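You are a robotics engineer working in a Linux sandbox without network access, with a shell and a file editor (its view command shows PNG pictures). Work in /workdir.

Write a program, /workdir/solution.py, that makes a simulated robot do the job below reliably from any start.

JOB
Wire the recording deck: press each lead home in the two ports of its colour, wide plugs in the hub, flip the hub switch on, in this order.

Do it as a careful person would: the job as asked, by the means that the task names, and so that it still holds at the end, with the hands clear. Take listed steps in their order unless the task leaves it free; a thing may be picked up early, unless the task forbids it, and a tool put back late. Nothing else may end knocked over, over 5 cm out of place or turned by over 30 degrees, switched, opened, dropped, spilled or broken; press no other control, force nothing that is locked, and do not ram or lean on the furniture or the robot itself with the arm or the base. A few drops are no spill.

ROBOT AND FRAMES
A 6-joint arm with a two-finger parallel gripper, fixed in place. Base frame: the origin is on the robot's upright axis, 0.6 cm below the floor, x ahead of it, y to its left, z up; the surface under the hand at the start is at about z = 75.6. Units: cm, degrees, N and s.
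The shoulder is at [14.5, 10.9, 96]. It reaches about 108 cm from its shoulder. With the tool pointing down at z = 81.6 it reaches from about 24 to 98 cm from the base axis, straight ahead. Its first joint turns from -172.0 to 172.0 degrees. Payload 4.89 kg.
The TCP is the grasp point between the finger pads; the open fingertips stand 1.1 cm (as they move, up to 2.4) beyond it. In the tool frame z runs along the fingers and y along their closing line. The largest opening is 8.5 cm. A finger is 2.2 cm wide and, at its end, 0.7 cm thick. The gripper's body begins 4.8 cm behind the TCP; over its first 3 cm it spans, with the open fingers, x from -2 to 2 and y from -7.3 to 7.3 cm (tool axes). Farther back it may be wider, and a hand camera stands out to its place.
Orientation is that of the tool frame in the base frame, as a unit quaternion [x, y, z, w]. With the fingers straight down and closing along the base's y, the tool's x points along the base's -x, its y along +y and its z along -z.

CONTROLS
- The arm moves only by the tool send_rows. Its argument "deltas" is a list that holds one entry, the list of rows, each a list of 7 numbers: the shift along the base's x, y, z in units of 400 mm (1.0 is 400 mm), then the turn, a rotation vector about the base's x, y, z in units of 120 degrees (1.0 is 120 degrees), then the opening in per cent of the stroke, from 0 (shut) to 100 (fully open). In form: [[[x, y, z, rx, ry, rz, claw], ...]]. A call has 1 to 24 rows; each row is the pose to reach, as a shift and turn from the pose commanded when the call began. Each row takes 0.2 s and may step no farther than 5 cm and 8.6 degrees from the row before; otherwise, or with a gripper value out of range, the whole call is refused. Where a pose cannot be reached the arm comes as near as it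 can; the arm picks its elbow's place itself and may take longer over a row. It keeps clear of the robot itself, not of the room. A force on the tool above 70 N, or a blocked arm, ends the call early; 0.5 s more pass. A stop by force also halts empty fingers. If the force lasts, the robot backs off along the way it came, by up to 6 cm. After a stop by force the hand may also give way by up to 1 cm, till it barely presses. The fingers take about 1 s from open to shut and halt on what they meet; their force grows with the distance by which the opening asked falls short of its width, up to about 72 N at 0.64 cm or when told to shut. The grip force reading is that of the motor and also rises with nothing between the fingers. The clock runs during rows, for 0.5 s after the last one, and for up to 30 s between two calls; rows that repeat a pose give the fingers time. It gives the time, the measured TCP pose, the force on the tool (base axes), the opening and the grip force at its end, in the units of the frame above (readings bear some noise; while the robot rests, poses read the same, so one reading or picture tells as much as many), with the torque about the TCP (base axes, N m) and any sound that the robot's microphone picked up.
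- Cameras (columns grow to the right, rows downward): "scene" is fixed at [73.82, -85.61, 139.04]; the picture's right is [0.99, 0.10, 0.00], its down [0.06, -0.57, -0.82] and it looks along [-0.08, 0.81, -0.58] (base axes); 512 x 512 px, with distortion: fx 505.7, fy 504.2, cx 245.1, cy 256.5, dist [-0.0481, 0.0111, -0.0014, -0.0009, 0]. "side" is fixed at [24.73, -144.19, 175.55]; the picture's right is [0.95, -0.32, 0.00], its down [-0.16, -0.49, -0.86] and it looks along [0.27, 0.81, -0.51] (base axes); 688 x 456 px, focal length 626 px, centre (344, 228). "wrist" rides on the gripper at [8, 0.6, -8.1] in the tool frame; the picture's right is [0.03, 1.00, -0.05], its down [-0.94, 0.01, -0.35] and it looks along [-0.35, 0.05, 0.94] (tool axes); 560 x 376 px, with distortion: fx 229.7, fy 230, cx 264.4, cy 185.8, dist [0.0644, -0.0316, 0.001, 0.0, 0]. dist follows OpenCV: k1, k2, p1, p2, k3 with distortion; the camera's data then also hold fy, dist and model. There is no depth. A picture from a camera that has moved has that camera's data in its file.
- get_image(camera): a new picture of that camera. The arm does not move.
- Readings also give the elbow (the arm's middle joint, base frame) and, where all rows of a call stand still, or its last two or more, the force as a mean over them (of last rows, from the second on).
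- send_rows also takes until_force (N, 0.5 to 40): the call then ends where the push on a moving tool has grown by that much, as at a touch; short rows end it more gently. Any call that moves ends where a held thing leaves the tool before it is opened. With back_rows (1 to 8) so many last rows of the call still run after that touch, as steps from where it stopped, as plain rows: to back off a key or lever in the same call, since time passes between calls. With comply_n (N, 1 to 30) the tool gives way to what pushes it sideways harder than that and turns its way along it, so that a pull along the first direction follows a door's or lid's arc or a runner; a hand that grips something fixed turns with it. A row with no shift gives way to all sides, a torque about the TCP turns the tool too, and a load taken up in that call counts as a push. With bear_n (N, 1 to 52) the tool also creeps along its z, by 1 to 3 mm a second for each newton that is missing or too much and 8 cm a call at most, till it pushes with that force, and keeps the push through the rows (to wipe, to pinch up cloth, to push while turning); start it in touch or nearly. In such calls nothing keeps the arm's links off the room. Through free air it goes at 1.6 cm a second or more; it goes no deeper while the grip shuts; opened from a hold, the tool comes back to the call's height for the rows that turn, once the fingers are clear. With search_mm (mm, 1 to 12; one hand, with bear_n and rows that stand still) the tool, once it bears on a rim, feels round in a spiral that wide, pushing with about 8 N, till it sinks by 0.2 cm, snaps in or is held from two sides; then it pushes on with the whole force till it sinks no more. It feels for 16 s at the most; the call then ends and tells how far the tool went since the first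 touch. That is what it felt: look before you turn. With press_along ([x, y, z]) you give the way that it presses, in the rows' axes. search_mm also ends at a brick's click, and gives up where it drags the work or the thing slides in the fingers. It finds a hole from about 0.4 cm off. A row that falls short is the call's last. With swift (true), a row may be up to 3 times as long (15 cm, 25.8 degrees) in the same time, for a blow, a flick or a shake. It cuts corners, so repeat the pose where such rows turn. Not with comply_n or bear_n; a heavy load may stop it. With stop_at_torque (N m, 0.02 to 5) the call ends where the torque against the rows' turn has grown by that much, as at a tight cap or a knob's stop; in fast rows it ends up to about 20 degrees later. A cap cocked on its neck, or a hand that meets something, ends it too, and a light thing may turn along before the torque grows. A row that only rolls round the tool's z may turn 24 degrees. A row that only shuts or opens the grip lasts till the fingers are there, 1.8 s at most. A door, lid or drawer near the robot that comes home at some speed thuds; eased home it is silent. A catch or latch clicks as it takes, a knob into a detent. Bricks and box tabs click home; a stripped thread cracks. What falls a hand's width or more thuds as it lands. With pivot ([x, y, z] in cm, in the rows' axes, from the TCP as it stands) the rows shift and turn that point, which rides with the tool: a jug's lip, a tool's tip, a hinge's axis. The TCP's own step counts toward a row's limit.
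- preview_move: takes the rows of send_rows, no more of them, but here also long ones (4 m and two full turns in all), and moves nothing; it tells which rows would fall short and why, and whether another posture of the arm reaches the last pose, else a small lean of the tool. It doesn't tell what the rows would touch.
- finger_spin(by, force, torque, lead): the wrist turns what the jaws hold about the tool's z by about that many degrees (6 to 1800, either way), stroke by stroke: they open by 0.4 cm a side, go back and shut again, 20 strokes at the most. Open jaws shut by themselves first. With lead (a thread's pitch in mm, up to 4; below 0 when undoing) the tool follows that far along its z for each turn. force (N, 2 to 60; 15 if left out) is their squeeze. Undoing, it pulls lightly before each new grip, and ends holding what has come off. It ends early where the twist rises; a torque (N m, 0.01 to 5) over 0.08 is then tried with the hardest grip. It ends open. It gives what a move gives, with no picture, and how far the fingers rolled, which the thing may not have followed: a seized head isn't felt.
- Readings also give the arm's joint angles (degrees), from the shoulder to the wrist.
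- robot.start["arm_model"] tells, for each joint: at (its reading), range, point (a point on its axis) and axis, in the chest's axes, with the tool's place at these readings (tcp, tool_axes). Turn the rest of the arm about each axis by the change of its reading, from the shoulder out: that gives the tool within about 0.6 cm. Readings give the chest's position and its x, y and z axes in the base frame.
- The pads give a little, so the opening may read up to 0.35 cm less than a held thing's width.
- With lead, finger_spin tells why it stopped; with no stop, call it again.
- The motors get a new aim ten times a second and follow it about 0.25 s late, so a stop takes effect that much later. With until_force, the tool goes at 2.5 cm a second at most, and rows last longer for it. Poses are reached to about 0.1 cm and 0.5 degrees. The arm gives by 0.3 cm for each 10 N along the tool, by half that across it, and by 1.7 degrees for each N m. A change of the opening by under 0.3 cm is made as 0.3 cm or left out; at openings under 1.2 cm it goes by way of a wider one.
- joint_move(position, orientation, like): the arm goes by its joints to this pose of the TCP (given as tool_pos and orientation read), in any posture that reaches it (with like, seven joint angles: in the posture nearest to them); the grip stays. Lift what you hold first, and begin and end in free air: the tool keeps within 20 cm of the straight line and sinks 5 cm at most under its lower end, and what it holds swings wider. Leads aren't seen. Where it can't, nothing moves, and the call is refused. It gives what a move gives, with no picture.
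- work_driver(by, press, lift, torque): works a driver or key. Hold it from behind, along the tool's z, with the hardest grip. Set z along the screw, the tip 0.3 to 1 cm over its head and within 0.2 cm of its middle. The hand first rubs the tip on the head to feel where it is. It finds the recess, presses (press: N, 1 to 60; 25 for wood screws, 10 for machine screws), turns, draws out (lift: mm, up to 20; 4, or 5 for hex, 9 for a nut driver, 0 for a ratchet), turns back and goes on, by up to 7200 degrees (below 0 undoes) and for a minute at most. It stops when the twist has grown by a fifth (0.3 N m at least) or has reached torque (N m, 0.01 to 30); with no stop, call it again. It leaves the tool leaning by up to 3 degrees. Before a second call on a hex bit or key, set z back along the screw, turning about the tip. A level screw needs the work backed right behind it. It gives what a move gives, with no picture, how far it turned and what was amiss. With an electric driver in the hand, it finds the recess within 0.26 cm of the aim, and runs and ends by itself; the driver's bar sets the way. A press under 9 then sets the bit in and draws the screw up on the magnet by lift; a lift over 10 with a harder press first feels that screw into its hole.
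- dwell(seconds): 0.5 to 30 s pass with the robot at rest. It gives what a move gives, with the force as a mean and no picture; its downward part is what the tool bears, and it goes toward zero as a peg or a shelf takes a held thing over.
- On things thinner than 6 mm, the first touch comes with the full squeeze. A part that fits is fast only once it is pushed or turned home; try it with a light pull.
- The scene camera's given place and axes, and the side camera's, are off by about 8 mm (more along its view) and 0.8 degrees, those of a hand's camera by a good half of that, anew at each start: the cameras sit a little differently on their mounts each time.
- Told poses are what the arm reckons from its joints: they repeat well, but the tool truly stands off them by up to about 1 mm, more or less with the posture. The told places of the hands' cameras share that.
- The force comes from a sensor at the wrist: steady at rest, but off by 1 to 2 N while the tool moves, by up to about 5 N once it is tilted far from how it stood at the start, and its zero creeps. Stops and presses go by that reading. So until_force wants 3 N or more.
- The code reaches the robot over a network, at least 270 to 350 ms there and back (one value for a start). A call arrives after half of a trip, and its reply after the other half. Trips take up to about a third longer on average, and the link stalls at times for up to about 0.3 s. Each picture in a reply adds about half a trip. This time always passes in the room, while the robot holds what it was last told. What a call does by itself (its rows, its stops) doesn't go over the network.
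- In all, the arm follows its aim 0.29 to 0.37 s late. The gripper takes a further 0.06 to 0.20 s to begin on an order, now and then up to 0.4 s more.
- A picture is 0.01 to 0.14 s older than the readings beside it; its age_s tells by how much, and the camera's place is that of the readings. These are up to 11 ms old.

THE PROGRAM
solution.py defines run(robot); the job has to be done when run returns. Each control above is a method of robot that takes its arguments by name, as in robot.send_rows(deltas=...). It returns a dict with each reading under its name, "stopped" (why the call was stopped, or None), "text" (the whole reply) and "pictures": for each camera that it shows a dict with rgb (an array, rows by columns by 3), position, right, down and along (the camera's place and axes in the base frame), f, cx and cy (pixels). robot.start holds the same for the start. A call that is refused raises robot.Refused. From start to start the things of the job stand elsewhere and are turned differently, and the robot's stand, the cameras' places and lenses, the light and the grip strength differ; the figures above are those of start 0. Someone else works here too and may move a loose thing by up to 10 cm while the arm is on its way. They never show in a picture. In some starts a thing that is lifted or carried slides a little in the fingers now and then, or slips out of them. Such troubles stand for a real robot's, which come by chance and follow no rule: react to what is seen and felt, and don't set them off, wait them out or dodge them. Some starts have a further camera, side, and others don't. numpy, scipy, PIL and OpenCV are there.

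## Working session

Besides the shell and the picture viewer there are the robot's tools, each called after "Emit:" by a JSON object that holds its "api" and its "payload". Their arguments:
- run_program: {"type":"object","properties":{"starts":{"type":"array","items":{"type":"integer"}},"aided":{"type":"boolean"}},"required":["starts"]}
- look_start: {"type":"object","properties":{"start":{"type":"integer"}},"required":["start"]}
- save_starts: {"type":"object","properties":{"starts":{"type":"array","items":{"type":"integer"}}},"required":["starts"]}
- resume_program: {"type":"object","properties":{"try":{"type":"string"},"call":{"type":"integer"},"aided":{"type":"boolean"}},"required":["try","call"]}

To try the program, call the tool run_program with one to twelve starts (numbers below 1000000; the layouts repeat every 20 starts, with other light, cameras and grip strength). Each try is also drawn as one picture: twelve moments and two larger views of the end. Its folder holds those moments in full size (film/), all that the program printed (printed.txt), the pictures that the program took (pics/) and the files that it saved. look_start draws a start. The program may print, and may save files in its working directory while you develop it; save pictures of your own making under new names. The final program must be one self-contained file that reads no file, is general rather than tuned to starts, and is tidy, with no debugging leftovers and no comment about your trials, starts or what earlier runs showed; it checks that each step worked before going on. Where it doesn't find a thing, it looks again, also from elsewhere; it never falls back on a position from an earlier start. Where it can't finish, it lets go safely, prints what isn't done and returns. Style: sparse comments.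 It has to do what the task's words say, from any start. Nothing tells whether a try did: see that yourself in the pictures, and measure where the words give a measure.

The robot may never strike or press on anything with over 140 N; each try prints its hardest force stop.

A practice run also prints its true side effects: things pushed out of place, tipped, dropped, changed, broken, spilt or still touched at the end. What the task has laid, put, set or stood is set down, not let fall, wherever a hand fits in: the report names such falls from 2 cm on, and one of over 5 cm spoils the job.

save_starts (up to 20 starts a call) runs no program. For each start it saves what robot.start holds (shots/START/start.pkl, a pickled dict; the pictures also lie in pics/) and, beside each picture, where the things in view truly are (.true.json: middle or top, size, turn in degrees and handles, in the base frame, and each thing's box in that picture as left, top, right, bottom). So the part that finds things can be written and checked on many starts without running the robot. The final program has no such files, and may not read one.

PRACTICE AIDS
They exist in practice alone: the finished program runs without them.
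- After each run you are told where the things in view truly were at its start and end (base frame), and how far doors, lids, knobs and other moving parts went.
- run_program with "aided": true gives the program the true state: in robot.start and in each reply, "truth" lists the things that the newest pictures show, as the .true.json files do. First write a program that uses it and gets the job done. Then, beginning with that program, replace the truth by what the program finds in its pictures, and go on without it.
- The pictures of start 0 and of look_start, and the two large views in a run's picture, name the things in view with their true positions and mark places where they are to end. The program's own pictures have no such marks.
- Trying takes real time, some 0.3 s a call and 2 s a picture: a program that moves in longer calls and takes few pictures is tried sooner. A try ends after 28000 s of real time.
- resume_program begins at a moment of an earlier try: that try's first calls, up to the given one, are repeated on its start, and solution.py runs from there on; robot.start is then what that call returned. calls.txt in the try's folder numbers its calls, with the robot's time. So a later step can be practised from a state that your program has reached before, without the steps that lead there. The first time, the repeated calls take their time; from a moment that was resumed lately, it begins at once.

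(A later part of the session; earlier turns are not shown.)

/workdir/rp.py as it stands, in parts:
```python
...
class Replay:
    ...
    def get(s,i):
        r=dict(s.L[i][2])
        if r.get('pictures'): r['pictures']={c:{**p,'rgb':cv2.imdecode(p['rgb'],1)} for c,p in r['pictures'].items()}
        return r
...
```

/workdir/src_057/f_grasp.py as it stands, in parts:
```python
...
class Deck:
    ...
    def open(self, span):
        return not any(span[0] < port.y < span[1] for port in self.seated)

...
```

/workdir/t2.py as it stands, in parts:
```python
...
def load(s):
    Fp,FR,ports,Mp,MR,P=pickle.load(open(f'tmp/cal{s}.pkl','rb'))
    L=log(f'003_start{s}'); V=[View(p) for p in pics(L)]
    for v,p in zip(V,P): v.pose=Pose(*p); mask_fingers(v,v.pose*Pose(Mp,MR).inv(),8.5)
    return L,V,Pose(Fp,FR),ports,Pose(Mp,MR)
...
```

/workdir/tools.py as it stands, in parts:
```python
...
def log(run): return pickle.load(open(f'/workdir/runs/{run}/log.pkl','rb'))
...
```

```bash
cd /workdir && cat src/f_plan.py; grep -n "class Deck" -A95 src/f_grasp.py; cat sm.py t23.py mkres.py ed.py
```

```text
BERTHS = np.linspace(-27, 27, 11)
HALF_LANE = 4.6
LOOP_LENGTH = 17.3


def shared(one, two):
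    """How far ranges overlap; below zero, the gap between them."""
    return np.minimum(one[..., 1], two[..., 1]) - np.maximum(one[..., 0], two[..., 0])


def remote(lane, span):
    return ramp(shared(lane, span), -2, -14)


def touch(one, two):
    """How far two leads lie across each other, from 0 to 1."""
    return (distance_to(one.cord, two.cord).min() < 0.45) * ramp(shared(one.lane, two.lane), 0.5, 3.5)


def stacking(contact, levels):
    """How much the lead of each column lies on top of the lead of each row."""
    return (levels > levels[:, None]) * contact


def plan_work(leads, levels, efforts, deck):
    """The next lead, with the berth to lay it in, or with None if it is to be wired.

    A seated cord traps what lies under it, so leads are moved until they can be wired in an
    order in which each lies on top and comes to lie over no loose one."""
    count = len(leads)
    spans = np.array([deck.span(lead.colour) for lead in leads])
    begun = np.array([deck.begun(lead.colour) for lead in leads])
    ranks = np.array(list(permutations(range(count))))
    precedes = (ranks[:, :, None] < ranks[:, None]).reshape(len(ranks), -1).astype(float)
    encloses = shared(spans[:, None], spans) >= np.ptp(spans, axis=1)
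    berths = BERTHS[:, None] + (-HALF_LANE, HALF_LANE)
    crossed = sum((0.7 * ramp(shared(berths, deck.span(port.colour)), 0, 3) for port in deck.seated), 0 * BERTHS)

    def weigh(spent, step, lanes, contact, levels):
        stack = stacking(contact, levels)
        buries = ramp(shared(spans[:, None] + (-2, 2), lanes), 0.3, 3.5)
        orders = precedes @ (3 * buries + 3 * stack + 2.5 * encloses + 4 * begun).ravel()
        fetching = np.maximum(1.6 * remote(lanes, spans), 0.8 * stack.max(0)).sum() + 0.3 * stack.sum()
        step = step or (leads[ranks[orders.argmin()].argmin()], None)
        return spent + orders.min() + fetching, spent, step, lanes, contact, levels

    contact = np.array([[touch(one, two) for one in leads] for two in leads])
    best = weigh(0, None, np.array([lead.lane for lead in leads]), contact, levels)
    plans = [best]
    for depth in range(5):
        longer = []
        for _, spent, step, lanes, contact, levels in plans:
            costs = spent + efforts + 9 * begun + 3 * stacking(contact, levels).sum(1)
            for k, b in np.argwhere((costs[:, None] < best[0]) & (abs(lanes.mean(1)[:, None] - BERTHS) > 6)):
                moved, touching = np.arange(count) == k, contact.copy()
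                touching[k] = touching[:, k] = ramp(shared(berths[b], lanes), 0, 2.5)
                longer.append(weigh(costs[k] + crossed[b], step if depth else (leads[k], BERTHS[b]),
                                    np.where(moved[:, None], berths[b], lanes), touching,
                                    np.where(moved, levels.max() + 1, levels)))
        plans = sorted(longer, key=lambda plan: plan[0])[:50]
        best = min([best] + plans, key=lambda plan: plan[0])
    note('  plan', round(best[0], 1), ' '.join(f'{l.colour[0].upper()}[{l.lane[0]:.0f},{l.lane[1]:.0f}]{len(l.plugs)}' + (f'>{q.mean():.0f}' if q[0] != l.lane[0] else '') for l, q in zip(leads, best[3]))) #DEV
    return best[2]


def loop_place(colour, middle, leeway, tops):
    """Where the bend of a lead is best laid so that it and its plugs rest on the bare deck."""
    others = np.clip(sum(top for other, top in tops.items() if other != colour), 0, 1)
    crowd = cv2.blur(np.maximum(others, np.float32(0.5 * (abs(MAP_Y) > DECK_SIZE[1] / 2 - 0.5))), (55, 45))
    places = lattice(np.arange(-25.5, -22.4, 0.5), np.arange(BERTHS[0], BERTHS[-1], 0.5), 0).reshape(-1, 3)
    cost = ((places[:, 1] - middle) / leeway) ** 2 + 0.1 * abs(places[:, 0] + 25)
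    cost += 12 * on_map(cv2.blur(others, (27, 33)), places)
    cost += sum(6 * on_map(crowd, places + (LOOP_LENGTH, y, 0)) for y in (-3.7, 3.7))
    return places[cost.argmin()]


def free_spots(colour, start, leads, tops, deck):
    """Places for laying down the end of a lead that lies at start, the best first, with their costs."""
    spots = lattice(np.arange(-14, -5.4, 0.75), np.arange(-27, 24.1, 0.75), 0).reshape(-1, 3)
    others = np.clip(sum(tops.values()) - 0.7 * tops[colour], 0, 1)
    way = distance_to(start[None], spots)
    cost = 14 * on_map(cv2.blur(others, (50, 55)), spots) + 0.08 * way + 1.5 * ramp(way, 4, 2)
    cost += 0.05 * abs(spots[:, 0] + 8) + 0.03 * np.maximum(-shared(spots[:, (1, 1)], deck.span(colour)), 0)
    for lead in leads:
        if lead.colour != colour:
            cost += ramp(shared(spots[:, (1, 1)], lead.lane), -3, 0)
            continue
        for mate in (plug.pose.p for plug in lead.plugs if np.linalg.norm(plug.pose.p - start) > 0.9):
            cost += 2 * ramp(distance_to(mate[None], spots), 6.5, 3)
            cost += 1.5 * ((spots[:, 1] - mate[1]) * (start[1] - mate[1]) < 0)
    order = np.argsort(cost)
    return spots[order], cost[order]
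31:class Deck:
32-    """The ports, those that hold their plugs, those that were heard to snap, and the room left for the hand."""
33-
34-    def __init__(self, frame, ports):
35-        self.frame, self.ports, self.seated, self.snapped = frame, ports, set(), set()
36-        self.to_first_frame = frame.inv()
37-        self.microphone_y = max((p.y for p in ports if p.colour == "orange"), key=abs)
38-
39-    @property
40-    def vacant(self):
41-        return [port for port in self.ports if port not in self.seated]
42-
43-    def slid(self, y):
44-        """How far the row of ports has been pushed from its first place, at this y."""
45-        return self.to_first_frame(self.frame((0, y, 0)))[0]
46-
47-    @property
48-    def way_back(self):
49-        """The move that takes the deck to its working place, which leaves the hand room by the wall."""
50-        return (self.to_first_frame * self.frame).inv() * Pose((0, -WALL_ROOM, 0))
51-
52-    def astray(self, slack):
53-        ends = lattice(0, [port.y for port in self.ports], 0)
54-        x, y, _ = (self.way_back(ends) - ends).T
55-        return abs(x).max() > 2.2 + slack / 3 or abs(y[-1]) > 0.8 + slack
56-
57-    def span(self, colour):
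58-        return np.sort([port.y for port in self.ports if port.colour == colour])
59-
60-    def begun(self, colour):
61-        return any(port.colour == colour for port in self.seated)
62-
63-    def open(self, span):
64-        return not any(span[0] < port.y < span[1] for port in self.seated)
65-
66-    def hems(self, place):
67-        """Whether the stiff sleeve of a seated plug is close by this place."""
68-        return place[0] > -5.2 and any(abs(place[1] - port.y) < 2.4 for port in self.seated)
69-
70-    def crossed(self, lead, frame=Pose()):
71-        """Whether the lead's plugs lie in the other order than their ports, along this frame's y."""
72-        plugs = sorted(lead.plugs, key=lambda plug: frame.inv()(plug.pose.p)[1])
73-        ports = sorted((port for port in self.ports if port.colour == lead.colour), key=lambda port: port.y)
74-        return len(plugs) == 2 and plugs[0].kind != ports[0].kind
75-
76-    def fits(self, tool, gap, wall=WALL_Y):
77-        points = tool(hand_points(round(gap, 1)))
78-        x, y, z = points.T
79-        blocked = self.to_first_frame(self.frame(points))[:, 1] > wall
80-        blocked |= (x > -0.1) & (z < np.where(y > HUB_HALF, 6.5, 5.1))
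81-        blocked |= (x > 2.4) & (z < 7.5)
82-        blocked |= (x > 0.8) & (z < 9.8) & (abs(y - self.microphone_y) < 2.2)
83-        for port in self.seated:
84-            blocked |= (x > -3.7) & (z < 3.1) & (abs(y - port.y) < port.kind.half_width + 0.15)
85-        place = self.frame(tool.p)
86-        wrist = heading(tool) + wrap(self.frame.yaw - np.degrees(np.arctan2(place[1], place[0])) + 12)
87-        return abs(wrist) < 160 and not blocked.any()
88-
89-    def admits(self, port, hold, leeway=0.0):
90-        """Whether there is room for the hand once a plug held like this is home."""
91-        return self.fits(seat(port).shifted(x=-leeway) * hold.inv(), 2 * port.kind.half_width, WALL_Y + 0.6)
92-
93-
94-def by_wall(port):
95-    return port.y > WALL_Y - 8
96-
97-
98-def heading(tool):
99-    return np.degrees(np.arctan2(-tool.R[0, 1], tool.R[1, 1]))
100-
101-
102-def centred(pose, tool):
103-    """Where a plug comes to lie in the tool frame as the pads close on its flanks."""
104-    local = tool.inv() * pose
105-    along = local.R[:, 0] * (1, 0, 1)
106-    along /= np.linalg.norm(along)
107-    across = np.array([0, np.sign(local.R[1, 1]), 0])
108-    return Pose(local.p * (1, 0, 1), np.c_[along, across, np.cross(along, across)])
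109-
110-
111-def hull(views, points, layer):
112-    """How surely these points are filled: the least that any view which sees them shows."""
113-    least = np.full(points.shape[:-1], 2, np.float32)
114-    for view in views:
115-        least = np.minimum(least, sample(layer(view) + 2 * (1 - view.free), view.project(points), 2.0))
116-    return np.where(least > 1.01, 0, least)
117-
118-
119-def on_local(image, points):
120-    return sample(image, (points[..., ::-1] - (LOCAL_Y[0], LOCAL_X[0])) / CELL)
121-
122-
123-def direction(degrees):
124-    return np.stack([np.cos(np.radians(degrees)), np.sin(np.radians(degrees))], -1)
125-
126-
import sys,glob,re
def summary(d):
    t=open(d+'/notes.txt').read(); out=[]
    for r in re.split(r'\nround ',t)[1:]:
        call=r.split()[2]; m=re.search(r'-> (\w+) (\w+)(.*)',r)
        if not m: out.append(f'{call}:end'); continue
        s=m[1][0]+m[2][0].upper()
        if m[1]=='move': s+=f"{float(m[3].strip(' []').split()[1]):.0f}"
        g=re.search(r'grasp cost (\S+) firm (\w+) body (\w+)',r)
        if g: s+=('' if g[2]=='True' else 'b' if g[3]=='True' else 'c')+(f'{float(g[1]):.1f}' if float(g[1])>.7 else '')
        if 'PART' in r: s+='P'
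        if 'snap' in r: s+='+'
        s+='J'*r.count(' jab ')+'D'*(' drawn ' in r)+'H'*r.count(' hooked ')+'U'*r.count(' pulled ')
        if 'pop' in r: s+='POP'
        if 'search' in r: s+='S'
        if ' lever ' in r: s+='L'
        if 'flip True' in r: s+='f'
        if 'rolled' in r: s+='R'
        if 'blocked' in r: s+='K'
        if 'snagged' in r: s+='G'
        if 'rise stopped' in r: s+='^'
        if 'thud' in r: s+='THUD'
        if re.search(r'carried.*stopped',r): s+='#'
        if 'aside' in r: s+='>'
        if 'FAILED' in r:
            last=[l.split()[0] for l in r.split('FAILED')[0].strip().split('\n') if l.split()[0] not in('aside','carried')][-1]
            s=f'{call}:{s}!{last}'
        elif '+' not in s: s=f'{call}:{s}'
        out.append(s)
    print(d.split('/')[-1],' '.join(out),'EXC' if 'Traceback' in t else '',open(d+'/printed.txt').read().strip()[-80:])
import os
for d in sorted(glob.glob(f'/workdir/runs/{sys.argv[1]}*'),key=lambda d:int(d.split('start')[-1])):
    if os.path.exists(d+'/notes.txt'): summary(d)
import glob,re,sys,numpy as np
np.set_printoptions(precision=2,suppress=True,linewidth=200)
rows=[]
for d in sorted(sum((glob.glob(f'runs/{k}*') for k in sys.argv[2:]),[])):
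    t=open(d+'/notes.txt').read()
    for r in re.split(r'\nround ',t)[1:]:
        m=re.search(r'-> (\w+) (\w+) to (\S+)',r)
        if not m or 'jab' not in r: continue
        P=[(float(a),np.array(b.split(),float),np.array(c.split(),float)) for a,b,c in re.findall(r'\n      (-?\d\S*) \[(.*?)\] \[(.*?)\]',r.split('jab')[0])]
        j=re.search(r'jab \S+ \[(.*?)\] \[(.*?)\]',r)
        rows.append((round(float(m[3])),r.count('jab'),'snap' in r,d[5:],r.split()[2],P,np.array(j[1].split(),float),np.array(j[2].split(),float),re.search(r'shut \S+ (\S+)',r)[1]))
from collections import defaultdict
S=defaultdict(list)
for r in rows: S[r[0]].append(r)
for y in sorted(S):
    R=S[y]; dz=np.array([r[5][-1][2]-r[5][0][2] for r in R])
    print(y,len(R),'first ok',sum(r[1]==1 for r in R),'fail',sum(not r[2] for r in R),'dF mean',dz.mean(0),'sd',dz.std(0))
for y in map(int,sys.argv[1].split(',')):
  print(y)
  for r in sorted(S[y],key=lambda r:r[1]):
    z=r[5][0][2]
    print(r[1],int(r[2]),r[3][-2:],r[8],' '.join(f'{p[0]:.2f}:{-(f-z)[0]:.0f}({(f-z)[1]:+.0f},{(f-z)[2]:+.0f})' for _,p,f in r[5][1:]),'|',f'{r[6][0]:.2f}:{-(r[7]-z)[0]:.0f}')
# mkres.py EXPERIMENT|- ROUNDS run:call ...   (resume with call-1)
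import sys,pickle,re,subprocess,numpy as np
from tools import log
exp,rounds=sys.argv[1],int(sys.argv[2]); S={}
for spec in sys.argv[3:]:
    run,c=spec.split(':'); c=int(c); C=pickle.load(open(f'runs/{run}/cal.pkl','rb')); L=log(run)
    n,p,R,seated=[f for f in C['frames'] if f[0]==c][0]
    latched=int(re.search(rf'call {c} .*latched (\d+)',open(f'runs/{run}/notes.txt').read())[1])
    S[L[c-1][2]['time']]=dict(at=list(L[c-1][2]['tool_pos']),frame=(p.tolist(),R.tolist()),fix=[a.tolist() for a in C['fix']],told=[a.tolist() for a in C['told']],ports=[(k,float(y)) for k,y in C['ports']],
        seated=seated,latched=latched,levels=[{k:int(v) for k,v in d.items()} for d in C['levels'][c]],home=(list(L[0][2]['tool_pos']),list(L[0][2]['orientation'])))
subprocess.run(['./build.sh','dev'])
open('solution.py','a').write(f'''
DEV_ROUNDS = {rounds}
_S = {S!r}
def experiment(job):
    if job.wire_all(): print('switch', job.switch_on())
def _run(robot):
    s = _S[min(_S, key=lambda t: abs(t - robot.start['time']) / 20 + np.linalg.norm(np.subtract(_S[t]['at'], robot.start['tool_pos'])))]
    arm = Arm.__new__(Arm); arm.robot = robot; arm.reply = robot.start
    arm.aim = arm.measured(); arm.gap = robot.start['opening']; arm.latched = s['latched']; arm.cast = 0
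    arm.home = Pose(s['home'][0], Rotation.from_quat(s['home'][1]).as_matrix())
    arm.frame, arm.mount_fix, arm.told_mount = Pose(*s['frame']), Pose(*s['fix']), Pose(*s['told'])
    ports = [Port(k, LEADS[k][int(abs(y) > HUB_HALF)], y) for k, y in s['ports']]
    job = Job(arm, Deck(arm.frame, ports)); job.deck.seated = {{ports[k] for k in s['seated']}}; job.deck.snapped = {{p for p in job.deck.seated if s['latched'] >= len(s['seated']) or p.y < 27}}
    job.levels, job.shifts = map(Counter, s['levels'])
    register(job); experiment(job)
''' + (open(f'src/{exp}.py').read() if exp!='-' else ''))
def rep(name,old,new,count=1):
    p=f'/workdir/src/{name}.py'; s=open(p).read()
    assert old in s,('missing',old[:60])
    open(p,'w').write(s.replace(old,new,count))
def span(name,first,until,new):
    p=f'/workdir/src/{name}.py'; s=open(p).read()
    a=s.index(first); b=s.index(until,a+1) if until else len(s)
    open(p,'w').write(s[:a]+new+s[b:])
```

```bash
cd /workdir && python sm.py 057; python t23.py -20,-21,-27 057 056 055 054 053 052 051 050 | cut -c1-200; grep -n "slider\|pushed" runs/057_start*/notes.txt
```

```text
057_start48 45:sDD 68:mG26f 99:mB-26 132:mO-26 165:mW-16 198:mG12 wG+J nG+J wY0.9P+J nY+J 369:mR-1Hf nR+J wR+J wW+J nW+J 537:rOc3.0> rO+J rO+J rB+JJ rBP+J 712:end  
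057_start49 45:sDD 68:mG26f 99:mB-26 132:mO-26 nW+JJ 202:sDD wW+JJ 263:sDD 286:mG12 nG+J wG+JJ 390:sDD 413:mY14f nY+JJ wYP+J 519:sDD 542:mR6f rO+J 607:rOb3.8> 634:rOJJJU>!pulled 683:sDD 706:rOJJJU 753:sDD 776:aOJJJU 812:sDD aO+JJ 864:sDD 887:rBJJJU>!pulled 935:sDD rB+JJ 996:rBJJJU>!pulled 1043:sDD 1067:rBJJJU>!pulled 1115:sDD rB+JJ 1176:nR0.8P#>!shut 1208:nRPJJJU 1257:sDD aR+JJ wR+JJ 1348:sDD 1371:end  
057_start50 45:sDD 68:mG26f 98:mB-26 130:mO-26 162:mW-14f 191:mW-27f 220:mG11 nG+J wG+J wY+J 354:nY>!shut 381:nY>!shut nY1.1+J 441:mR-2f nR+JJ wR+J 543:tW 572:mW-10 nW+J wW+J 671:rOc3.3> rO+J 735:rOJJJU 782:sDD 805:aOJJJU 841:sDD aO+J rB+JJ 927:sDD rB1.1P+J 988:end  
057_start51 45:sDD 68:mG23f 99:mB-26 132:mO-25 165:mW-15 wG+J nG+JJJ 273:sDD 296:mY22f wY+JJ 365:sDD nY+JJ 425:sDD 448:mR-2f nR+JJJ 519:sDD wR+JJ wW+JJ 618:sDD nW+JJ 679:sDD rO+J 738:rOb2.1> rO+JJ 805:rBJJU>!pulled 850:sDD 873:rBJJJU>!pulled 921:sDD 944:mB-21 rB+JJ 1015:rBc2.9> rBP+J 1081:end  
057_start52 45:sDD 67:mG26 101:mB-26 134:mO-26 167:mW-14f 197:mG12f nG+J wGP+J 299:wYb3.2P> wY+J nY+J 397:mR8f 426:mW-9f nW+J wW+J 523:rOc3.0> rO+J 586:rOJJJU>!pulled 635:sDD rO+J rB+J rB+J wR+J nR+J 830:end  
057_start53 45:sDD 68:mG26f 98:mB-26 130:mO-26 163:mW-16 195:mG12 nG+J wG+J 296:mY16f nY+J wY+J 395:mR-2f nR+J wR+J wW+J nW0.8+J rO+J 600:rOb2.5> rO+J 663:rBb2.4> rB+J rB+J 759:end  
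057_start54 45:sDD 68:mG26f 98:mB-27 131:mO-26 164:mW-15 197:mG12 nG+J wG+J 297:mY23f wY+J nY+J nR+J wR+J wW+J nW+J 530:rOc3.0> rO+J 595:rOJJJU>!pulled 644:sDD rO+J rB+J 737:rBb2.6P> rB+J 802:end  
057_start55 45:sDD 68:mG20f 98:mB-26 131:mO-25 164:mW-11f 195:mG12 wG+J nG+J 295:mY20f nY+J wYP+J 397:mR6Hf wW+J nW+J rO+J 535:rOb3.1P> 566:rOJJJU 612:sDD aO+J rB+JJ rBP+J 737:tR 765:wRb5.2P!landed 790:mR-2 823:mR6Hf 856:wRc3.0> wR+J 919:nRb2.6P> nR+JJJ 991:sDD 1014:end  
-27 12 first ok 3 fail 4 dF mean [-6.5  -0.15  0.41] sd [0.86 1.11 0.69]
-20 11 first ok 4 fail 6 dF mean [-8.43 -1.08  1.33] sd [2.59 0.95 1.3 ]
-14 8 first ok 6 fail 0 dF mean [-6.1   0.09  0.72] sd [1.83 0.72 0.72]
-8 10 first ok 7 fail 1 dF mean [-7.33 -0.49  1.02] sd [0.84 0.6  1.04]
-5 8 first ok 8 fail 0 dF mean [-7.07 -1.3  -0.59] sd [2.56 1.08 1.07]
-2 9 first ok 7 fail 1 dF mean [-7.01 -1.35  0.6 ] sd [1.94 0.95 1.22]
2 8 first ok 6 fail 0 dF mean [-7.95 -0.47  1.16] sd [0.88 0.83 0.81]
5 10 first ok 9 fail 0 dF mean [-8.58 -0.66  1.24] sd [2.13 0.9  1.1 ]
8 8 first ok 7 fail 0 dF mean [-7.99 -0.79  1.81] sd [1.05 0.85 0.79]
14 8 first ok 7 fail 0 dF mean [-5.14 -0.23  0.02] sd [1.73 0.69 0.65]
21 11 first ok 7 fail 0 dF mean [-4.99 -0.34  0.68] sd [1.93 0.82 1.3 ]
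28 8 first ok 4 fail 1 dF mean [-5.79 -0.44  0.51] sd [2.39 0.63 1.66]
-20
1 1 48 54.0 -1.16:1(-1,-0) -0.94:4(-1,+1) -0.64:4(-1,+0) -0.47:9(-1,+1) | 0.04:8
1 1 52 83.6 -1.04:1(-2,-0) -0.78:3(-2,+1) -0.56:4(-2,+1) -0.34:8(-2,+2) | 0.09:13
1 1 53 65.0 -1.10:0(-0,+0) -0.85:1(+0,-1) -0.59:2(-1,-1) -0.30:5(-1,-0) | 0.26:12
1 1 54 58.7 -1.08:0(-1,-1) -0.95:4(-2,+0) -0.58:4(-1,+1) -0.44:9(-2,+2) | 0.08:8
2 1 51 55.5 -1.08:1(-0,-0) -0.86:5(+1,+0) -0.56:4(+0,+0) -0.42:9(+0,+1) | 0.32:-1
3 0 49 50.9 -1.06:1(-1,-0) -0.91:5(-1,+0) -0.55:5(-2,-1) | 0.50:-3
3 0 49 50.6 -1.12:2(-1,+0) -0.99:6(-2,+0) -0.66:5(-4,-0) -0.34:7(-2,+0) | 0.45:-2
3 0 50 28.7 -1.05:0(-0,+0) -0.82:4(-0,+0) -0.66:9(-1,+2) -0.52:12(-1,+2) | 0.26:4
3 0 52 83.9 -1.03:0(-2,-0) -0.82:3(-1,-0) -0.53:3(-1,+2) -0.46:9(-2,+1) | -0.00:13
3 0 54 58.5 -1.09:1(-0,+0) -0.87:4(-0,+1) -0.57:5(-0,+3) | 0.36:0
3 0 55 45.4 -1.07:1(-1,+1) -0.89:7(+1,+3) -0.61:7(-0,+3) -0.54:14(+1,+4) | 0.22:5
-21
-27
1 1 52 83.9 -0.61:2(-1,-0) -0.45:6(-1,+1) | 0.07:10
1 1 53 65.0 -0.58:0(+0,-0) -0.32:3(+0,+0) -0.18:5(-1,+1) | 0.50:8
1 1 54 59.1 -0.63:4(-0,+0) -0.45:7(-1,+0) | 0.15:7
2 1 48 54.4 -0.68:4(-0,+0) -0.53:8(+0,+1) | -0.06:13
2 1 49 51.0 -0.61:4(-1,+1) -0.38:6(-3,+1) | 0.54:-2
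2 1 50 29.1 -0.70:4(+0,+1) -0.46:7(+1,-1) | 0.05:9
2 0 51 55.9 -0.63:4(-0,+0) -0.45:8(+0,+1) | 0.42:0
2 1 51 55.7 -0.67:4(+0,-0) -0.47:7(+1,-1) | 0.44:-2
2 1 55 45.1 -0.66:4(-0,-0) -0.54:6(-1,-0) | 0.20:4
3 0 49 50.6 -0.72:4(-0,+0) -0.42:6(-1,-0) | 0.51:-3
3 0 49 50.4 -0.67:4(-0,+0) -0.40:7(+1,+1) | 0.37:0
3 0 51 55.5 -0.62:3(+0,-0) -0.43:6(+2,+1) | 0.44:1
runs/057_start48/notes.txt:295:  slider [ 3.37 -4.74  6.8 ] [250]
runs/057_start48/notes.txt:296:  pushed [ 0.03 -3.37 -0.02] [ 0.53 -0.11  0.7 ] ['heard: click', 'stopped in row 22: the force on the tool changed by as much ']
runs/057_start48/notes.txt:297:  slider [ 3.39 -7.67  6.8 ] [258]
runs/057_start49/notes.txt:596:  slider [ 3.39 -4.75  6.8 ] [272]
runs/057_start49/notes.txt:597:  pushed [ 0.07 -5.09  0.26] [ 0.11 10.85  3.19] 
runs/057_start49/notes.txt:598:  slider [ 3.33 -8.77  6.8 ] [262]
runs/057_start50/notes.txt:399:  slider [ 3.39 -4.75  6.8 ] [277]
runs/057_start50/notes.txt:400:  pushed [ 0.02 -3.38  0.02] [0.53 2.04 0.2 ] ['heard: click', 'stopped in row 22: the force on the tool changed by as much ']
runs/057_start50/notes.txt:401:  slider [ 3.41 -7.69  6.8 ] [259]
runs/057_start51/notes.txt:487:  slider [ 3.05 -4.99  6.8 ] [304   1   1   1   1   1   1   1   1   1   1   1   1]
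runs/057_start51/notes.txt:488:  pushed [-0.01 -3.75  0.17] [ 0.7  -1.07  2.6 ] ['heard: click', 'stopped in row 22: the force on the tool changed by as much ']
runs/057_start51/notes.txt:489:  slider [ 3.24 -7.8   6.8 ] [370   2   1   1   1   1   1   1   1]
runs/057_start52/notes.txt:343:  slider [ 2.96 -4.82  6.8 ] [99]
runs/057_start52/notes.txt:344:  pushed [-0.04 -3.22 -0.08] [ 1.48  0.74 -0.4 ] ['heard: click', 'stopped in row 21: the force on the tool changed by as much ']
runs/057_start52/notes.txt:345:  slider [ 3.23 -7.79  6.8 ] [141]
runs/057_start53/notes.txt:322:  slider [ 3.41 -4.75  6.8 ] [276]
runs/057_start53/notes.txt:323:  pushed [ 0.02 -3.38  0.07] [0.42 1.67 0.2 ] ['heard: click', 'stopped in row 22: the force on the tool changed by as much ']
runs/057_start53/notes.txt:324:  slider [ 3.42 -7.65  6.8 ] [269]
runs/057_start54/notes.txt:345:  slider [ 3.22 -4.85  6.8 ] [121]
runs/057_start54/notes.txt:346:  pushed [ 0.05 -3.3   0.04] [ 0.05  1.5  -0.1 ] ['heard: click', 'stopped in row 21: the force on the tool changed by as much ']
runs/057_start54/notes.txt:347:  slider [ 3.4  -7.63  6.8 ] [240]
runs/057_start55/notes.txt:432:  slider [ 3.38 -4.73  6.8 ] [254]
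runs/057_start55/notes.txt:433:  pushed [ 0.02 -3.36 -0.03] [0.7  2.12 0.2 ] ['heard: click', 'stopped in row 22: the force on the tool changed by as much ']
runs/057_start55/notes.txt:434:  slider [ 3.42 -7.65  6.8 ] [259]
```

```bash
cd /workdir && cat rd.sh; ./rd.sh 057_start52 586; python - <<'E'
import re
for s in (52,54):
    t=open(f'/workdir/runs/057_start{s}/notes.txt').read()
    for r in re.split(r'\nround ',t)[1:]:
        if re.search(r'round orange to -20',r) and not (s==52 and r.split()[2]=='586'): print(s,r)
E
```

```text
#!/bin/sh
# rd.sh run call : one round's notes
awk -v c="$2" '/^round /{p=($4==c)} p' /workdir/runs/$1/notes.txt | grep -v '^   [wnr][A-Z](' | cut -c1-${3:-150}
round 17 call 586 t 1202 seated 7 latched 7 slid -0.5 -0.7 room 0.9
  plan 2.0 B[-30,-21]2 O[-29,-6]1 R[2,13]2
   round [ -4.13 -27.89   0.55] -40 score 0.91 grasp 1.0 cost 1.1
  -> round orange to -20.5
   close [ 0.05 -0.    0.  ] 0 0.85
   grasp cost 0.47 firm True body True gap 1.84 [-0.45  0.2   0.22] skew 0 lean 8 z 0.55 
   landed [-0.03  0.01  0.35] ['stopped in row 6: the force on the tool changed by as much a']
   shut 1.19 83.9 
   carried [ 0.85 -1.55  0.7 ] 1.19 
   held [0.07 0.   0.  ] pitch -0.2 score 0.47 kept 0.46 
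      -1.35 [-1.37 -0.02 -0.03] [ 0.28 -0.52  0.8 ] 1.19 
      -1.05 [-1.03 -0.01  0.01] [-0.11 -2.03  0.4 ] 1.19 
      -0.75 [-0.82  0.    0.05] [-2.43 -1.26  0.56] 1.19 
      -0.45 [-0.53 -0.05  0.03] [-2.95 -1.25  2.54] 1.19 
      -0.15 [-0.46 -0.04  0.03] [-8.7  -2.04  1.85] 1.19 
      jab -0.72 [-0.   -0.03  0.01] [-12.23  -1.63   3.7 ] 
      0.33 [-0.   -0.03  0.01] [-12.31  -1.48   3.54] 1.19 
      jab -0.30 [ 1.83 -0.05 -0.06] [ 5.48 -2.79 -0.3 ] 
      1.70 [ 1.83 -0.05 -0.06] [ 5.35 -2.61 -0.46] 1.19 
      2.00 [ 1.85 -0.05 -0.04] [-5.46 -3.89  2.13] 1.19 
      jab 1.67 [ 4.33 -0.09 -0.01] [-1.46 -2.59  0.2 ] 
      4.37 [ 4.33 -0.09 -0.01] [-1.29 -2.42  0.22] 1.19 
   pulled [-1.74 -0.01 -0.02] [ 1.28 -1.27  0.31] 
   aside [ -8. -18.] 1
   carried [ 0.92 -1.3   0.55] 1.19 
   FAILED
  shift [ 3.2  -0.2   2.92] [ 3.13 -0.16  2.76] 23 15
52 19 call 658 t 1340 seated 7 latched 7 slid -0.7 -1.4 room 1.8
   seat green 14.5 [-0.24  0.01 -0.02] 0.63 [0.99 0.98 0.98]
  plan 0.8 B[-30,-21]2 O[-20,-2]1 R[2,13]2
   round [-15.32 -19.     0.55] -50 score 0.87 grasp 0.0 cost 0.5
  -> round orange to -20.5
   close [0.01 0.   0.  ] -1 0.84
   grasp cost 0.00 firm True body True gap 2.24 [-0.45 -0.    0.22] skew -0 lean 8 z 0.55 
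   landed [ 0.05  0.05 -0.02] 
   shut 1.19 83.6 
   carried [ 0.68 -1.22 -0.02] 1.19 
   held [ 0.    0.01 -0.  ] pitch -0.1 score 0.52 kept 0.51 
      -1.35 [-1.3   0.01  0.05] [ 0.31 -0.8   0.11] 1.19 
      -1.05 [-1.04  0.01 -0.02] [-0.37 -2.52 -0.39] 1.19 
      -0.75 [-0.78 -0.03 -0.02] [-2.22 -2.59  0.72] 1.19 
      -0.45 [-0.56  0.01  0.  ] [-3.83 -2.98  1.22] 1.19 
      -0.15 [-0.34 -0.02 -0.02] [-8.14 -2.67  2.23] 1.19 
      jab -0.61 [ 0.09 -0.04 -0.04] [-12.7   -1.91   2.2 ] ['heard: snap']
  shift [0. 0. 0.] [ 0.  0. -0.] 31 26
54 17 call 595 t 1234 seated 9 latched 9 slid -0.3 0.5 room 1.6
   seat yellow 21.0 [-0.17 -0.06  0.02] 0.68 [0.99 0.99 0.99]
  plan 1.1 B[-31,-23]2 O[-30,-6]1
   round [ -5.38 -29.13   0.55] -52 score 0.85 grasp 0.1 cost 0.1
  -> round orange to -20.5
   close [ 0.06 -0.   -0.  ] -1 0.85
   grasp cost 0.14 firm True body True gap 2.04 [-0.8   0.1   0.22] skew -0 lean 8 z 0.55 
   landed [0.07 0.05 0.01] 
   shut 1.2 58.5 
   carried [-0.26 -0.57 -0.65] 1.2 
   held [ 0.01 -0.01  0.  ] pitch -0.2 score 0.55 kept 0.55 
      -1.35 [-1.35  0.02 -0.05] [-0.53 -0.33 -0.82] 1.2 
      -1.05 [-1.09  0.   -0.02] [-1.21 -0.57 -0.67] 1.2 
      -0.75 [-0.87 -0.02  0.03] [-4.79 -0.38 -0.23] 1.2 
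      -0.45 [-0.57 -0.02  0.02] [-5.85 -0.8   1.78] 1.2 
      jab -0.72 [0.36 0.03 0.01] [-0.9  -0.03 -0.7 ] 
      0.33 [0.36 0.03 0.01] [-0.81  0.29 -0.68] 1.2 
      0.63 [0.36 0.03 0.01] [-8.56  1.23  0.32] 1.2 
      jab 0.08 [2.13 0.08 0.  ] [ 0.07  2.2  -0.7 ] 
      2.08 [2.13 0.08 0.  ] [-0.04  2.23 -0.79] 1.2 
      2.38 [2.16 0.08 0.02] [-9.31  2.54  0.61] 1.2 
      jab 1.86 [ 4.43  0.01 -0.03] [-4.57  1.85  0.8 ] 
      4.56 [ 4.43  0.01 -0.03] [-4.45  1.9   0.72] 1.2 
   pulled [-1.75  0.   -0.  ] [-0.29 -0.25 -0.78] 
   aside [ -8.   -20.25] 1
   carried [-0.04 -0.46 -0.65] 1.2 
   FAILED
  shift [3.2  0.   2.75] [3.22 0.01 2.67] 26 15
54 19 call 667 t 1372 seated 9 latched 9 slid -0.3 -0.3 room 1.7
   seat green 14.5 [-0.17 -0.01 -0.03] 0.67 [0.99 0.98 0.98]
   seat yellow 21.0 [-0.26 -0.08  0.03] 0.74 [0.99 0.99 0.99]
  plan 0.0 B[-31,-23]2 O[-22,-2]1
   round [-12.97 -20.37   0.55] -63 score 0.88 grasp 0.0 cost 0.5
  -> round orange to -20.5
   close [ 0.07 -0.    0.  ] -1 0.82
   grasp cost 0.00 firm True body True gap 2.24 [-0.45  0.    0.22] skew 0 lean 8 z 0.55 
   landed [ 0.03 -0.02  0.01] 
   shut 1.2 58.7 
   carried [-0.39  0.05 -0.7 ] 1.2 
   held [-0.02  0.   -0.  ] pitch -0.1 score 0.57 kept 0.57 
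      -1.35 [-1.42 -0.02  0.02] [-0.94 -0.16 -0.36] 1.2 
      -1.05 [-1.08 -0.03  0.  ] [-1.33 -1.27 -1.1 ] 1.2 
      -0.75 [-0.95 -0.02 -0.02] [-4.68 -2.17 -0.14] 1.2 
      -0.45 [-0.58 -0.03 -0.02] [-5.22 -1.35  0.25] 1.2 
      -0.15 [-0.44 -0.02  0.  ] [-10.03  -2.42   1.67] 1.2 
      jab -0.72 [ 0.08 -0.02 -0.03] [-8.91 -1.89  0.3 ] ['heard: snap']
  shift [0. 0. 0.] [0. 0. 0.] 30 24
```

```bash
cd /workdir && sed -n 1,60p src/e_plugs.py; grep -n "def seat" -A6 src/*.py | head -20; ls runs/057_start52 | head -20; ls runs | tail -5
```

```text
Kind = namedtuple("Kind", "name half_width half_height rounding tip tip_half_width")
WIDE = Kind("wide", 0.85, 0.45, 0.15, 1.0, 0.6)
NARROW = Kind("narrow", 0.65, 0.45, 0.15, 0.8, 0.42)
JACK = Kind("round", 0.6, 0.55, 0.33, 1.5, 0.18)
BARREL = Kind("round", 0.6, 0.55, 0.33, 1.0, 0.25)
LEADS = {"red": (WIDE, NARROW), "orange": (JACK, JACK), "yellow": (WIDE, NARROW),
         "green": (WIDE, NARROW), "blue": (BARREL, BARREL), "white": (WIDE, NARROW)}
HUES = {"red": (-35, 12), "orange": (12, 33), "yellow": (33, 68), "green": (90, 165),
        "blue": (195, 250)}
WARM_HUES = (3, 21, 45)
BODY_HALF = 1.3
SLEEVE_END = -2.1

# A plug's frame lies in the middle of its body, x toward its metal tip.
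Plug = namedtuple("Plug", "colour kind pose score")
Port = namedtuple("Port", "colour kind y")
# A lead's lane is the range of y that it takes up in front of the ports.
Lead = namedtuple("Lead", "colour plugs ends cord lane")


def seat(port):
    return Pose((-BODY_HALF - 0.05, port.y, PORT_Z))


def on_ground(points):
    """The points of the plate, or of the table beside it, that lie under these."""
    x, y, _ = np.moveaxis(points, -1, 0)
    beside = (abs(y) > DECK_SIZE[1] / 2 + 0.2) | (x < NEAR_EDGE - 0.2)
    return np.stack([x, y, -DECK_THICK * beside], -1)


def flat(pose):
    return Pose(on_ground(pose.p), rot("z", pose.yaw))


def ramp(values, low, high):
    return np.clip((values - low) / (high - low), 0, 1)


def paint(view, points, mask=None):
    """Marks the convex outline of these points in a mask of the view's size."""
    mask = np.zeros(view.rgb.shape[:2], np.uint8) if mask is None else mask
    pixels = np.clip(view.project(points).reshape(-1, 2), -2000, 2000)
    return cv2.fillConvexPoly(mask, cv2.convexHull(np.round(pixels * 4).astype(np.int32)), 1, shift=2)


def background(image, size):
    small = np.clip(image * 50, 0, 255).astype(np.uint8)[::4, ::4]
    return cv2.resize(cv2.medianBlur(small, size), image.shape[1::-1]).astype(np.float32) / 50


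def table_colour(view):
    rim = deck_outline(1.2) - (FACE_FROM_MIDDLE, 0, DECK_THICK)
    rim = rim[seen(view, rim)]
    return np.median(sample(view.balanced, view.project(rim)), 0) if len(rim) else np.ones(3)


def read_colours(view):
src/e_plugs.py:23:def seat(port):
src/e_plugs.py-24-    return Pose((-BODY_HALF - 0.05, port.y, PORT_Z))
src/e_plugs.py-25-
src/e_plugs.py-26-
src/e_plugs.py-27-def on_ground(points):
src/e_plugs.py-28-    """The points of the plate, or of the table beside it, that lie under these."""
src/e_plugs.py-29-    x, y, _ = np.moveaxis(points, -1, 0)
cal.pkl
calls.txt
d0067_round.jpg
d0069_grasp.jpg
d0101_round.jpg
d0103_grasp.jpg
d0134_round.jpg
d0136_grasp.jpg
d0167_round.jpg
d0169_grasp.jpg
d0197_round.jpg
d0199_grasp.jpg
d0228_round.jpg
d0231_grasp.jpg
d0238_held.jpg
d0261_round.jpg
d0264_grasp.jpg
d0275_held.jpg
d0299_round.jpg
d0302_grasp.jpg
057_start52
057_start53
057_start54
057_start55
058_start49
```

```bash
cd /workdir && cat tools.py | head -60; cat tq.py
```

```text
import pickle, numpy as np, cv2, json
from PIL import Image
def start(i): return pickle.load(open(f'/workdir/shots/{i}/start.pkl','rb'))
def grid(ims,n):
    h=max(i.shape[0] for i in ims); w=max(i.shape[1] for i in ims)
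    r=(len(ims)+n-1)//n
    o=np.zeros((r*h,n*w,3),np.uint8)
    for k,i in enumerate(ims):
        if i.ndim==2: i=np.dstack([i]*3)
        o[k//n*h:k//n*h+i.shape[0],k%n*w:k%n*w+i.shape[1]]=i
    return o
def up(i,s): return cv2.resize(i,None,fx=s,fy=s,interpolation=cv2.INTER_CUBIC)
def save(i,n): Image.fromarray(i).save('/workdir/tmp/'+n+'.png')
def K(p): return np.array([[p['f'],0,p['cx']],[0,p.get('fy',p['f']),p['cy']],[0,0,1.]])
def Rc(p): return np.array([p['right'],p['down'],p['along']],float)
def ray(p,uv):
    n=cv2.undistortPoints(np.array(uv,float).reshape(-1,1,2),K(p),np.array(p.get('dist',np.zeros(5)),float)).reshape(-1,2)
    return np.c_[n,np.ones(len(n))]@Rc(p)
def onz(p,uv,z):
    d=ray(p,uv); o=np.array(p['position']); return o+d*((z-o[2])/d[:,2:3])
def log(run): return pickle.load(open(f'/workdir/runs/{run}/log.pkl','rb'))
def pics(L,c='wrist'): return [r['pictures'][c] for n,k,r in L[1:] if c in r.get('pictures',{})]
def u8(x): return np.clip(np.nan_to_num(x),0,255).astype(np.uint8)
from rp import *
def show(run,c0,c1,y=None):
    L=log(run); t=open(f'runs/{run}/notes.txt').read()
    m=re.search(r'frame \[(.*?)\] (\S+)',t); F=Pose([float(x) for x in m[1].split()],rot('z',float(m[2])))
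    z=None; print('==',run,c0)
    for i in range(c0,c1):
        n,k,r=L[i]
        if 'tool_pos' not in r or n!='send_rows': continue
        P=F.inv()*Pose(r['tool_pos'],Rotation.from_quat(r['orientation']).as_matrix())
        f=np.array(r.get('mean force',r['force']))@F.R; q=np.array(r['wrist_torque'])@F.R*100
        if r['opening']>2 or r['gripper_force']<5: continue
        if P.p[0]<-6: z=(f,q); continue
        if z is None: z=(0*f,0*q)
        f=f-z[0]; q=q-z[1]; mouth=P((0,0,1.9))+(2.0,0,0)
        print(i,P.p,Rotation.from_matrix(P.R@TOOL_DOWN.T).as_euler('xyz',degrees=True).round(1),'F',f.round(1),'M',(q+np.cross(P.p-mouth,f)).round(0),r['opening'],r.get('heard',''))
if __name__=='__main__':
    for a in sys.argv[1:]:
        run,c0,c1=a.split(':'); show(run,int(c0),int(c1))
```

```bash
cd /workdir && cat rp.py | head -20; cat > t24.py <<'E'
# couples at the port mouth just before the first thrust
import sys,glob,re,pickle,numpy as np
from scipy.spatial.transform import Rotation as Ro
np.set_printoptions(precision=1,suppress=True,linewidth=200,sign=' ')
out=[]
for d in sorted(sum((glob.glob(f'runs/{k}*') for k in sys.argv[2:]),[])):
    t=open(d+'/notes.txt').read(); L=pickle.load(open(d+'/log.pkl','rb')); C=pickle.load(open(d+'/cal.pkl','rb'))
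    fr={f[0]:f for f in C['frames']}
    for r in re.split(r'\nround ',t)[1:]:
        m=re.search(r'-> (\w+) (\w+) to (\S+)',r)
        if not m or 'jab' not in r or 'search' in r: continue
        c=int(r.split()[2]); _,p0,R0,_=fr[c]; y=float(m[3])
        def rd(i):
            q=L[i][2]; P=(np.array(q['tool_pos'])-p0)@R0; R=R0.T@Ro.from_quat(q['orientation']).as_matrix()
            return P,R,np.array(q.get('mean force',q['force']))@R0,np.array(q['wrist_torque'])@R0*100
        im=[i for i in range(c+1,c+40) if i<len(L) and L[i][0]=='get_image'][1]
        j=[i for i in range(im,im+20) if L[i][0]=='send_rows' and len(L[i][1]['deltas'][0]) in(3,4) and np.linalg.norm(L[i][1]['deltas'][0][0][:3])*40>1.4][0]
        P0,Ra,f0,q0=rd(im+2); row=[]
        for i in (j-2,j):
            P,R,f,q=rd(i); f=f-f0; q=q-q0
            M=q+np.cross(P-np.array([0.3,y,2.4]),f)
            row+=[Ro.from_matrix(R@np.diag([-1.,1,-1])).as_euler('xyz',degrees=True),f,M]
        out.append((round(y),r.count('jab'),int('snap' in r),d[-2:],c,*row))
for y in map(int,sys.argv[1].split(',')):
    for o in sorted(out,key=lambda o:(o[1],-o[2])):
        if o[0]==y: print(*o[:5],'ang',o[5],'F',o[6],'M',o[7],'| F',o[9],'M',o[10])
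E
python t24.py -20,-27,-8,-5,28 057
```

```text
from tools import *
import sys,time,glob
class Stop(Exception): pass
class Replay:
    class Refused(Exception): pass
    def __init__(s,run,upto=10**9):
        s.L=log(run); s.start=s.L[0][2]; s.i=0; s.upto=upto
    def get(s,i):
        r=dict(s.L[i][2])
        if r.get('pictures'): r['pictures']={c:{**p,'rgb':cv2.imdecode(p['rgb'],1)} for c,p in r['pictures'].items()}
        return r
    def __getattr__(s,name):
        def call(**kw):
            s.i+=1
            if s.i>s.upto or s.i>=len(s.L): raise Stop
            assert s.L[s.i][0]==name,(s.i,name,s.L[s.i][0])
            return s.get(s.i)
        return call
exec(open('/workdir/solution.py').read())
_D['notes']=sys.stdout; _D['save']=False
-20 1 1 48 601 ang [ 0.1 -8.3 -0.1] F [-9.4 -0.7  1.5] M [-3.4 -2.2 -0.7] | F [-8.5 -1.   0.5] M [  2.9 -10.7   0. ]
-20 1 1 52 658 ang [-0.1 -7.6  0.1] F [-8.5 -1.9  2.1] M [  6.3  11.7   1. ] | F [-13.   -1.1   2.1] M [ 0.   5.4 -8. ]
-20 1 1 53 627 ang [-0.3 -7.6  0.1] F [-4.7 -1.  -0.3] M [ 3.1  5.2 -1.3] | F [-11.8  -1.4   1.1] M [ 3.3 -0.2  3.1]
-20 1 1 54 667 ang [ 0.1 -7.7 -0.2] F [-9.1 -2.3  2. ] M [ 0.6  7.  -2.8] | F [-8.  -1.7  0.7] M [-4.6  4.7 -3.2]
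-20 2 1 51 765 ang [ 0.  -6.7 -0. ] F [-8.7  0.5  1. ] M [-3.8 -6.  -0.6] | F [ 1.5 -0.2 -0.8] M [ 2.7 -9.6 -0.6]
-20 3 0 49 634 ang [ 0.1 -7.7 -0. ] F [-5.5 -2.  -0.9] M [ 1.1 -0.2  0.7] | F [ 2.7  0.7 -1.3] M [ 1.2 -2.   0.4]
-20 3 0 49 706 ang [ 0.1 -7.9  0. ] F [-7.2 -2.   0. ] M [ 1.4  2.1 -0. ] | F [ 2.   0.6 -0.4] M [ 0.5 -0.4  1.8]
-20 3 0 50 735 ang [-0.2 -7.8 -0. ] F [-11.8  -1.2   1.8] M [ 2.8 -4.   1.2] | F [-3.6  0.1  1.3] M [ 4.9 -2.2  1.7]
-20 3 0 52 586 ang [ 0.1 -8.1 -0.1] F [-9.  -1.5  1.1] M [13.  -8.4  2. ] | F [-12.5  -1.1   2.9] M [ 9.8 -2.7 14.4]
-20 3 0 54 595 ang [-0.1 -7.9 -0.3] F [-5.3 -0.5  2.6] M [-0.9 -0.5  0.5] | F [-0.4  0.3  0.1] M [-7.5  2.  -0.7]
-20 3 0 55 566 ang [ 0.1 -7.8  0.1] F [-13.6   0.6   3.8] M [  9.  -24.3   0.7] | F [-4.5 -0.   0.4] M [ 3.3  2.9 -0.1]
-27 1 1 52 694 ang [ 0.  -7.8 -0.2] F [-6.4 -0.7  0.6] M [  1.8 -15.3  -0.2] | F [-10.1   0.5   0.8] M [-5.6 -4.9 -1.3]
-27 1 1 53 690 ang [ 0.3 -7.2 -0.3] F [-4.8 -0.9  1.4] M [-4.5  3.7  0.2] | F [-7.9 -1.2  1.8] M [-0.  -5.1  2. ]
-27 1 1 54 703 ang [ 0.  -7.9  0.1] F [-6.8 -0.9  0.2] M [ 2.9 -1.5 -0.7] | F [-7.1 -1.5 -0.2] M [-3.7 -0.2 -1.9]
-27 2 1 48 637 ang [ 0.  -7.6 -0.2] F [-8.   0.2  1.2] M [ 1.  -0.9 -2.2] | F [-12.8   0.8   1.7] M [ 0.3 -2.5 -1.3]
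-27 2 1 49 1138 ang [ 0.1 -1.9  0.1] F [-5.8 -2.7  1.1] M [ 3.3 -8.5 -1.2] | F [ 2.5 -0.3 -1. ] M [ 3.   0.9  0.4]
-27 2 1 50 890 ang [ 0.3 -7.8  0.1] F [-6.9  0.6 -0.8] M [-1.3  2.7  0.6] | F [-8.8 -0.  -0.5] M [ 2.4 -4.6  1.4]
-27 2 1 51 977 ang [ 0.2 -7.2  0.1] F [-6.6  1.3 -0.7] M [-6.6 -0.6 -2.1] | F [ 2.1  2.  -0.9] M [-0.9 -0.2  1.1]
-27 2 1 55 661 ang [-0.2 -7.6 -0.1] F [-6.4 -0.6 -0.1] M [12.8 -1.   2.6] | F [-3.6 -1.  -0.2] M [11.9 -2.   4.2]
-27 2 0 51 805 ang [ 0.2 -7.7 -0.2] F [-7.9  0.   0.7] M [-1.3 -4.2 -2.3] | F [-0.3 -0.4 -2.5] M [ 5.5 -0.6  0.8]
-27 3 0 49 996 ang [-0.  -7.7  0.1] F [-5.6 -0.5 -0.2] M [-0.8 -0.1  1.1] | F [ 3.1 -1.2 -3.2] M [ 0.2  8.9  0.5]
-27 3 0 49 1067 ang [ 0.1 -7.7 -0.1] F [-6.7  0.7  0.9] M [ 1.3 -3.9 -0.3] | F [-0.4  0.3 -0.3] M [ 1.  -5.2  0.3]
-27 3 0 51 873 ang [ 0.1 -1.4 -0. ] F [-6.1  1.5  0.6] M [-11.6  -4.1  -4.3] | F [-0.8 -0.3 -0.9] M [ 0.  -8.9 -1.7]
-8 1 1 48 470 ang [ 0.  -7.5 -0.1] F [-6.8 -0.7  1. ] M [ 0.6 -2.  -0.2] | F [-10.3  -1.    2.9] M [-1.6 -1.9 -0.9]
-8 1 1 50 637 ang [-0.1 -7.8 -0.1] F [-8.5 -1.   0.8] M [ 0.4  1.7 -0.5] | F [-8.9 -0.9  0.8] M [-1.4  4.5 -0.3]
-8 1 1 52 489 ang [-0.3 -8.   0.1] F [-7.2 -0.6  1.6] M [-6.8  4.2 -2.5] | F [-9.9 -1.1  1.1] M [-4.3 -0.8 -5.9]
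-8 1 1 53 495 ang [ 0.1 -8.  -0. ] F [-5.4 -0.2  0.8] M [-2.1 -2.4 -1.4] | F [-17.4  -0.6   3.2] M [  7.3 -14.2 -14.6]
-8 1 1 54 463 ang [ 0.4 -6.8 -0.1] F [-7.8 -0.1  0.6] M [ 3.1 -2.7  1. ] | F [-9.1 -1.1  0.6] M [-1.9 -9.3  2.3]
-8 1 1 55 431 ang [-0.1 -7.6 -0.2] F [-8.2 -0.7  1.9] M [ 2.3 -4.9 -1.6] | F [-8.2 -1.1  1.7] M [ 5.9  2.3  0.9]
-8 2 1 49 225 ang [-0.1 -7.   0.3] F [-8.  -1.8  1.7] M [-0.2 -0.6 -0.7] | F [ 2.7  0.8 -0.4] M [-4.4  1.6 -0.9]
-8 2 1 51 580 ang [ 0.1 -7.   0. ] F [-7.1  0.6 -1.4] M [-2.8  6.7 -1.1] | F [ 0.6 -0.4 -3. ] M [ 13.3   0.4   1.7]
-5 1 1 48 566 ang [ 0.1 -7.9 -0.3] F [-3.3 -1.5 -2.8] M [ 2.2  1.  -0.5] | F [-9.1 -1.9 -1.4] M [ 4.4  1.4  3.1]
-5 1 1 49 572 ang [-0.1 -7.5 -0.1] F [-4.5 -2.3  0.1] M [-3.8 -9.2 -0. ] | F [-1.5 -0.3 -1.3] M [-3.7 -3.6 -0.5]
-5 1 1 50 699 ang [ 0.1 -7.1 -0.1] F [-9.3 -2.8 -0.2] M [ 7.5  1.   2. ] | F [-13.1  -2.2   2. ] M [-3.8  1.1 -3. ]
-5 1 1 51 702 ang [ 0.1 -7.6 -0.3] F [-9.4  0.9  0.2] M [-1.1 -3.9  0.6] | F [-1.4 -0.3 -0.8] M [ 7.1 -3.1  2.5]
-5 1 1 52 550 ang [ 0.1 -7.7 -0.3] F [-5.6 -1.9  0.7] M [ 0.5 -7.4 -1. ] | F [-16.3  -1.    2.6] M [-8.8 -0.4  4.7]
-5 1 1 53 564 ang [-0.2 -8.1  0.2] F [-6.2 -1.1 -1.7] M [-8.7  5.  -6.1] | F [-12.6  -0.9  -0.1] M [-12.1  11.8  -5.5]
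-5 1 1 54 559 ang [ 0.  -7.6  0.1] F [-6.8 -0.5 -0.8] M [ 3.3  0.3 -1.1] | F [-11.4  -0.7   1. ] M [ 5.4 -8.2 -1.9]
-5 1 1 55 499 ang [-0.4 -7.6 -0.3] F [-11.4  -1.3  -0.3] M [ 1.4  2.3 -0.2] | F [-11.2  -1.9   1. ] M [-5.6  4.1 -2.2]
28 1 1 48 403 ang [-0.2 -7.5 -0.1] F [-4.  -1.1  1.1] M [ 2.   1.7  0.1] | F [-9.8 -3.6  1.2] M [-0.8 -6.1  0.9]
28 1 1 52 796 ang [ -0.5 -18.2   0.2] F [-8.  -1.2  2.8] M [-0.5  6.8  3.7] | F [-12.9  -2.8   3.2] M [  5.8  14.   10.6]
28 1 1 53 428 ang [-0.2 -7.9 -0.3] F [-4.4 -1.2  0.9] M [ 7.6 -7.3  1.1] | F [-8.1 -0.8  2.1] M [-4.5 -1.1 -2.7]
28 1 1 54 395 ang [-0.2 -7.1  0.3] F [-7.2  0.2 -1.1] M [-5.8  1.5 -1.4] | F [-3.9  0.5  0.2] M [-7.6 -0.5 -5.1]
28 2 1 50 473 ang [ 0.1 -7.2  0.1] F [-3.9  0.4 -1. ] M [ 1.3 -0.4 -1.6] | F [-8.3  0.4  0.3] M [ 5.9 -0.1 -0.4]
28 3 1 51 478 ang [ 0.  -6.8 -0.2] F [-4.2 -0.7 -1.3] M [ 0.7 -0.9 -3. ] | F [ 1.   1.  -2.5] M [ 0.7 -1.3 -1.3]
28 3 1 55 950 ang [ 0.2 -7.1  0.1] F [-10.7   0.1   3.1] M [-3.2 -7.4 -1.2] | F [-3.9 -1.   0.1] M [-5.2 -4.  -0.6]
28 3 0 49 1208 ang [-0.1 -7.8 -0.3] F [-4.  -0.1 -0.5] M [-6.4 -3.8 -1.9] | F [ 5.5  2.  -2.2] M [ 1.6  0.2  3.2]
```

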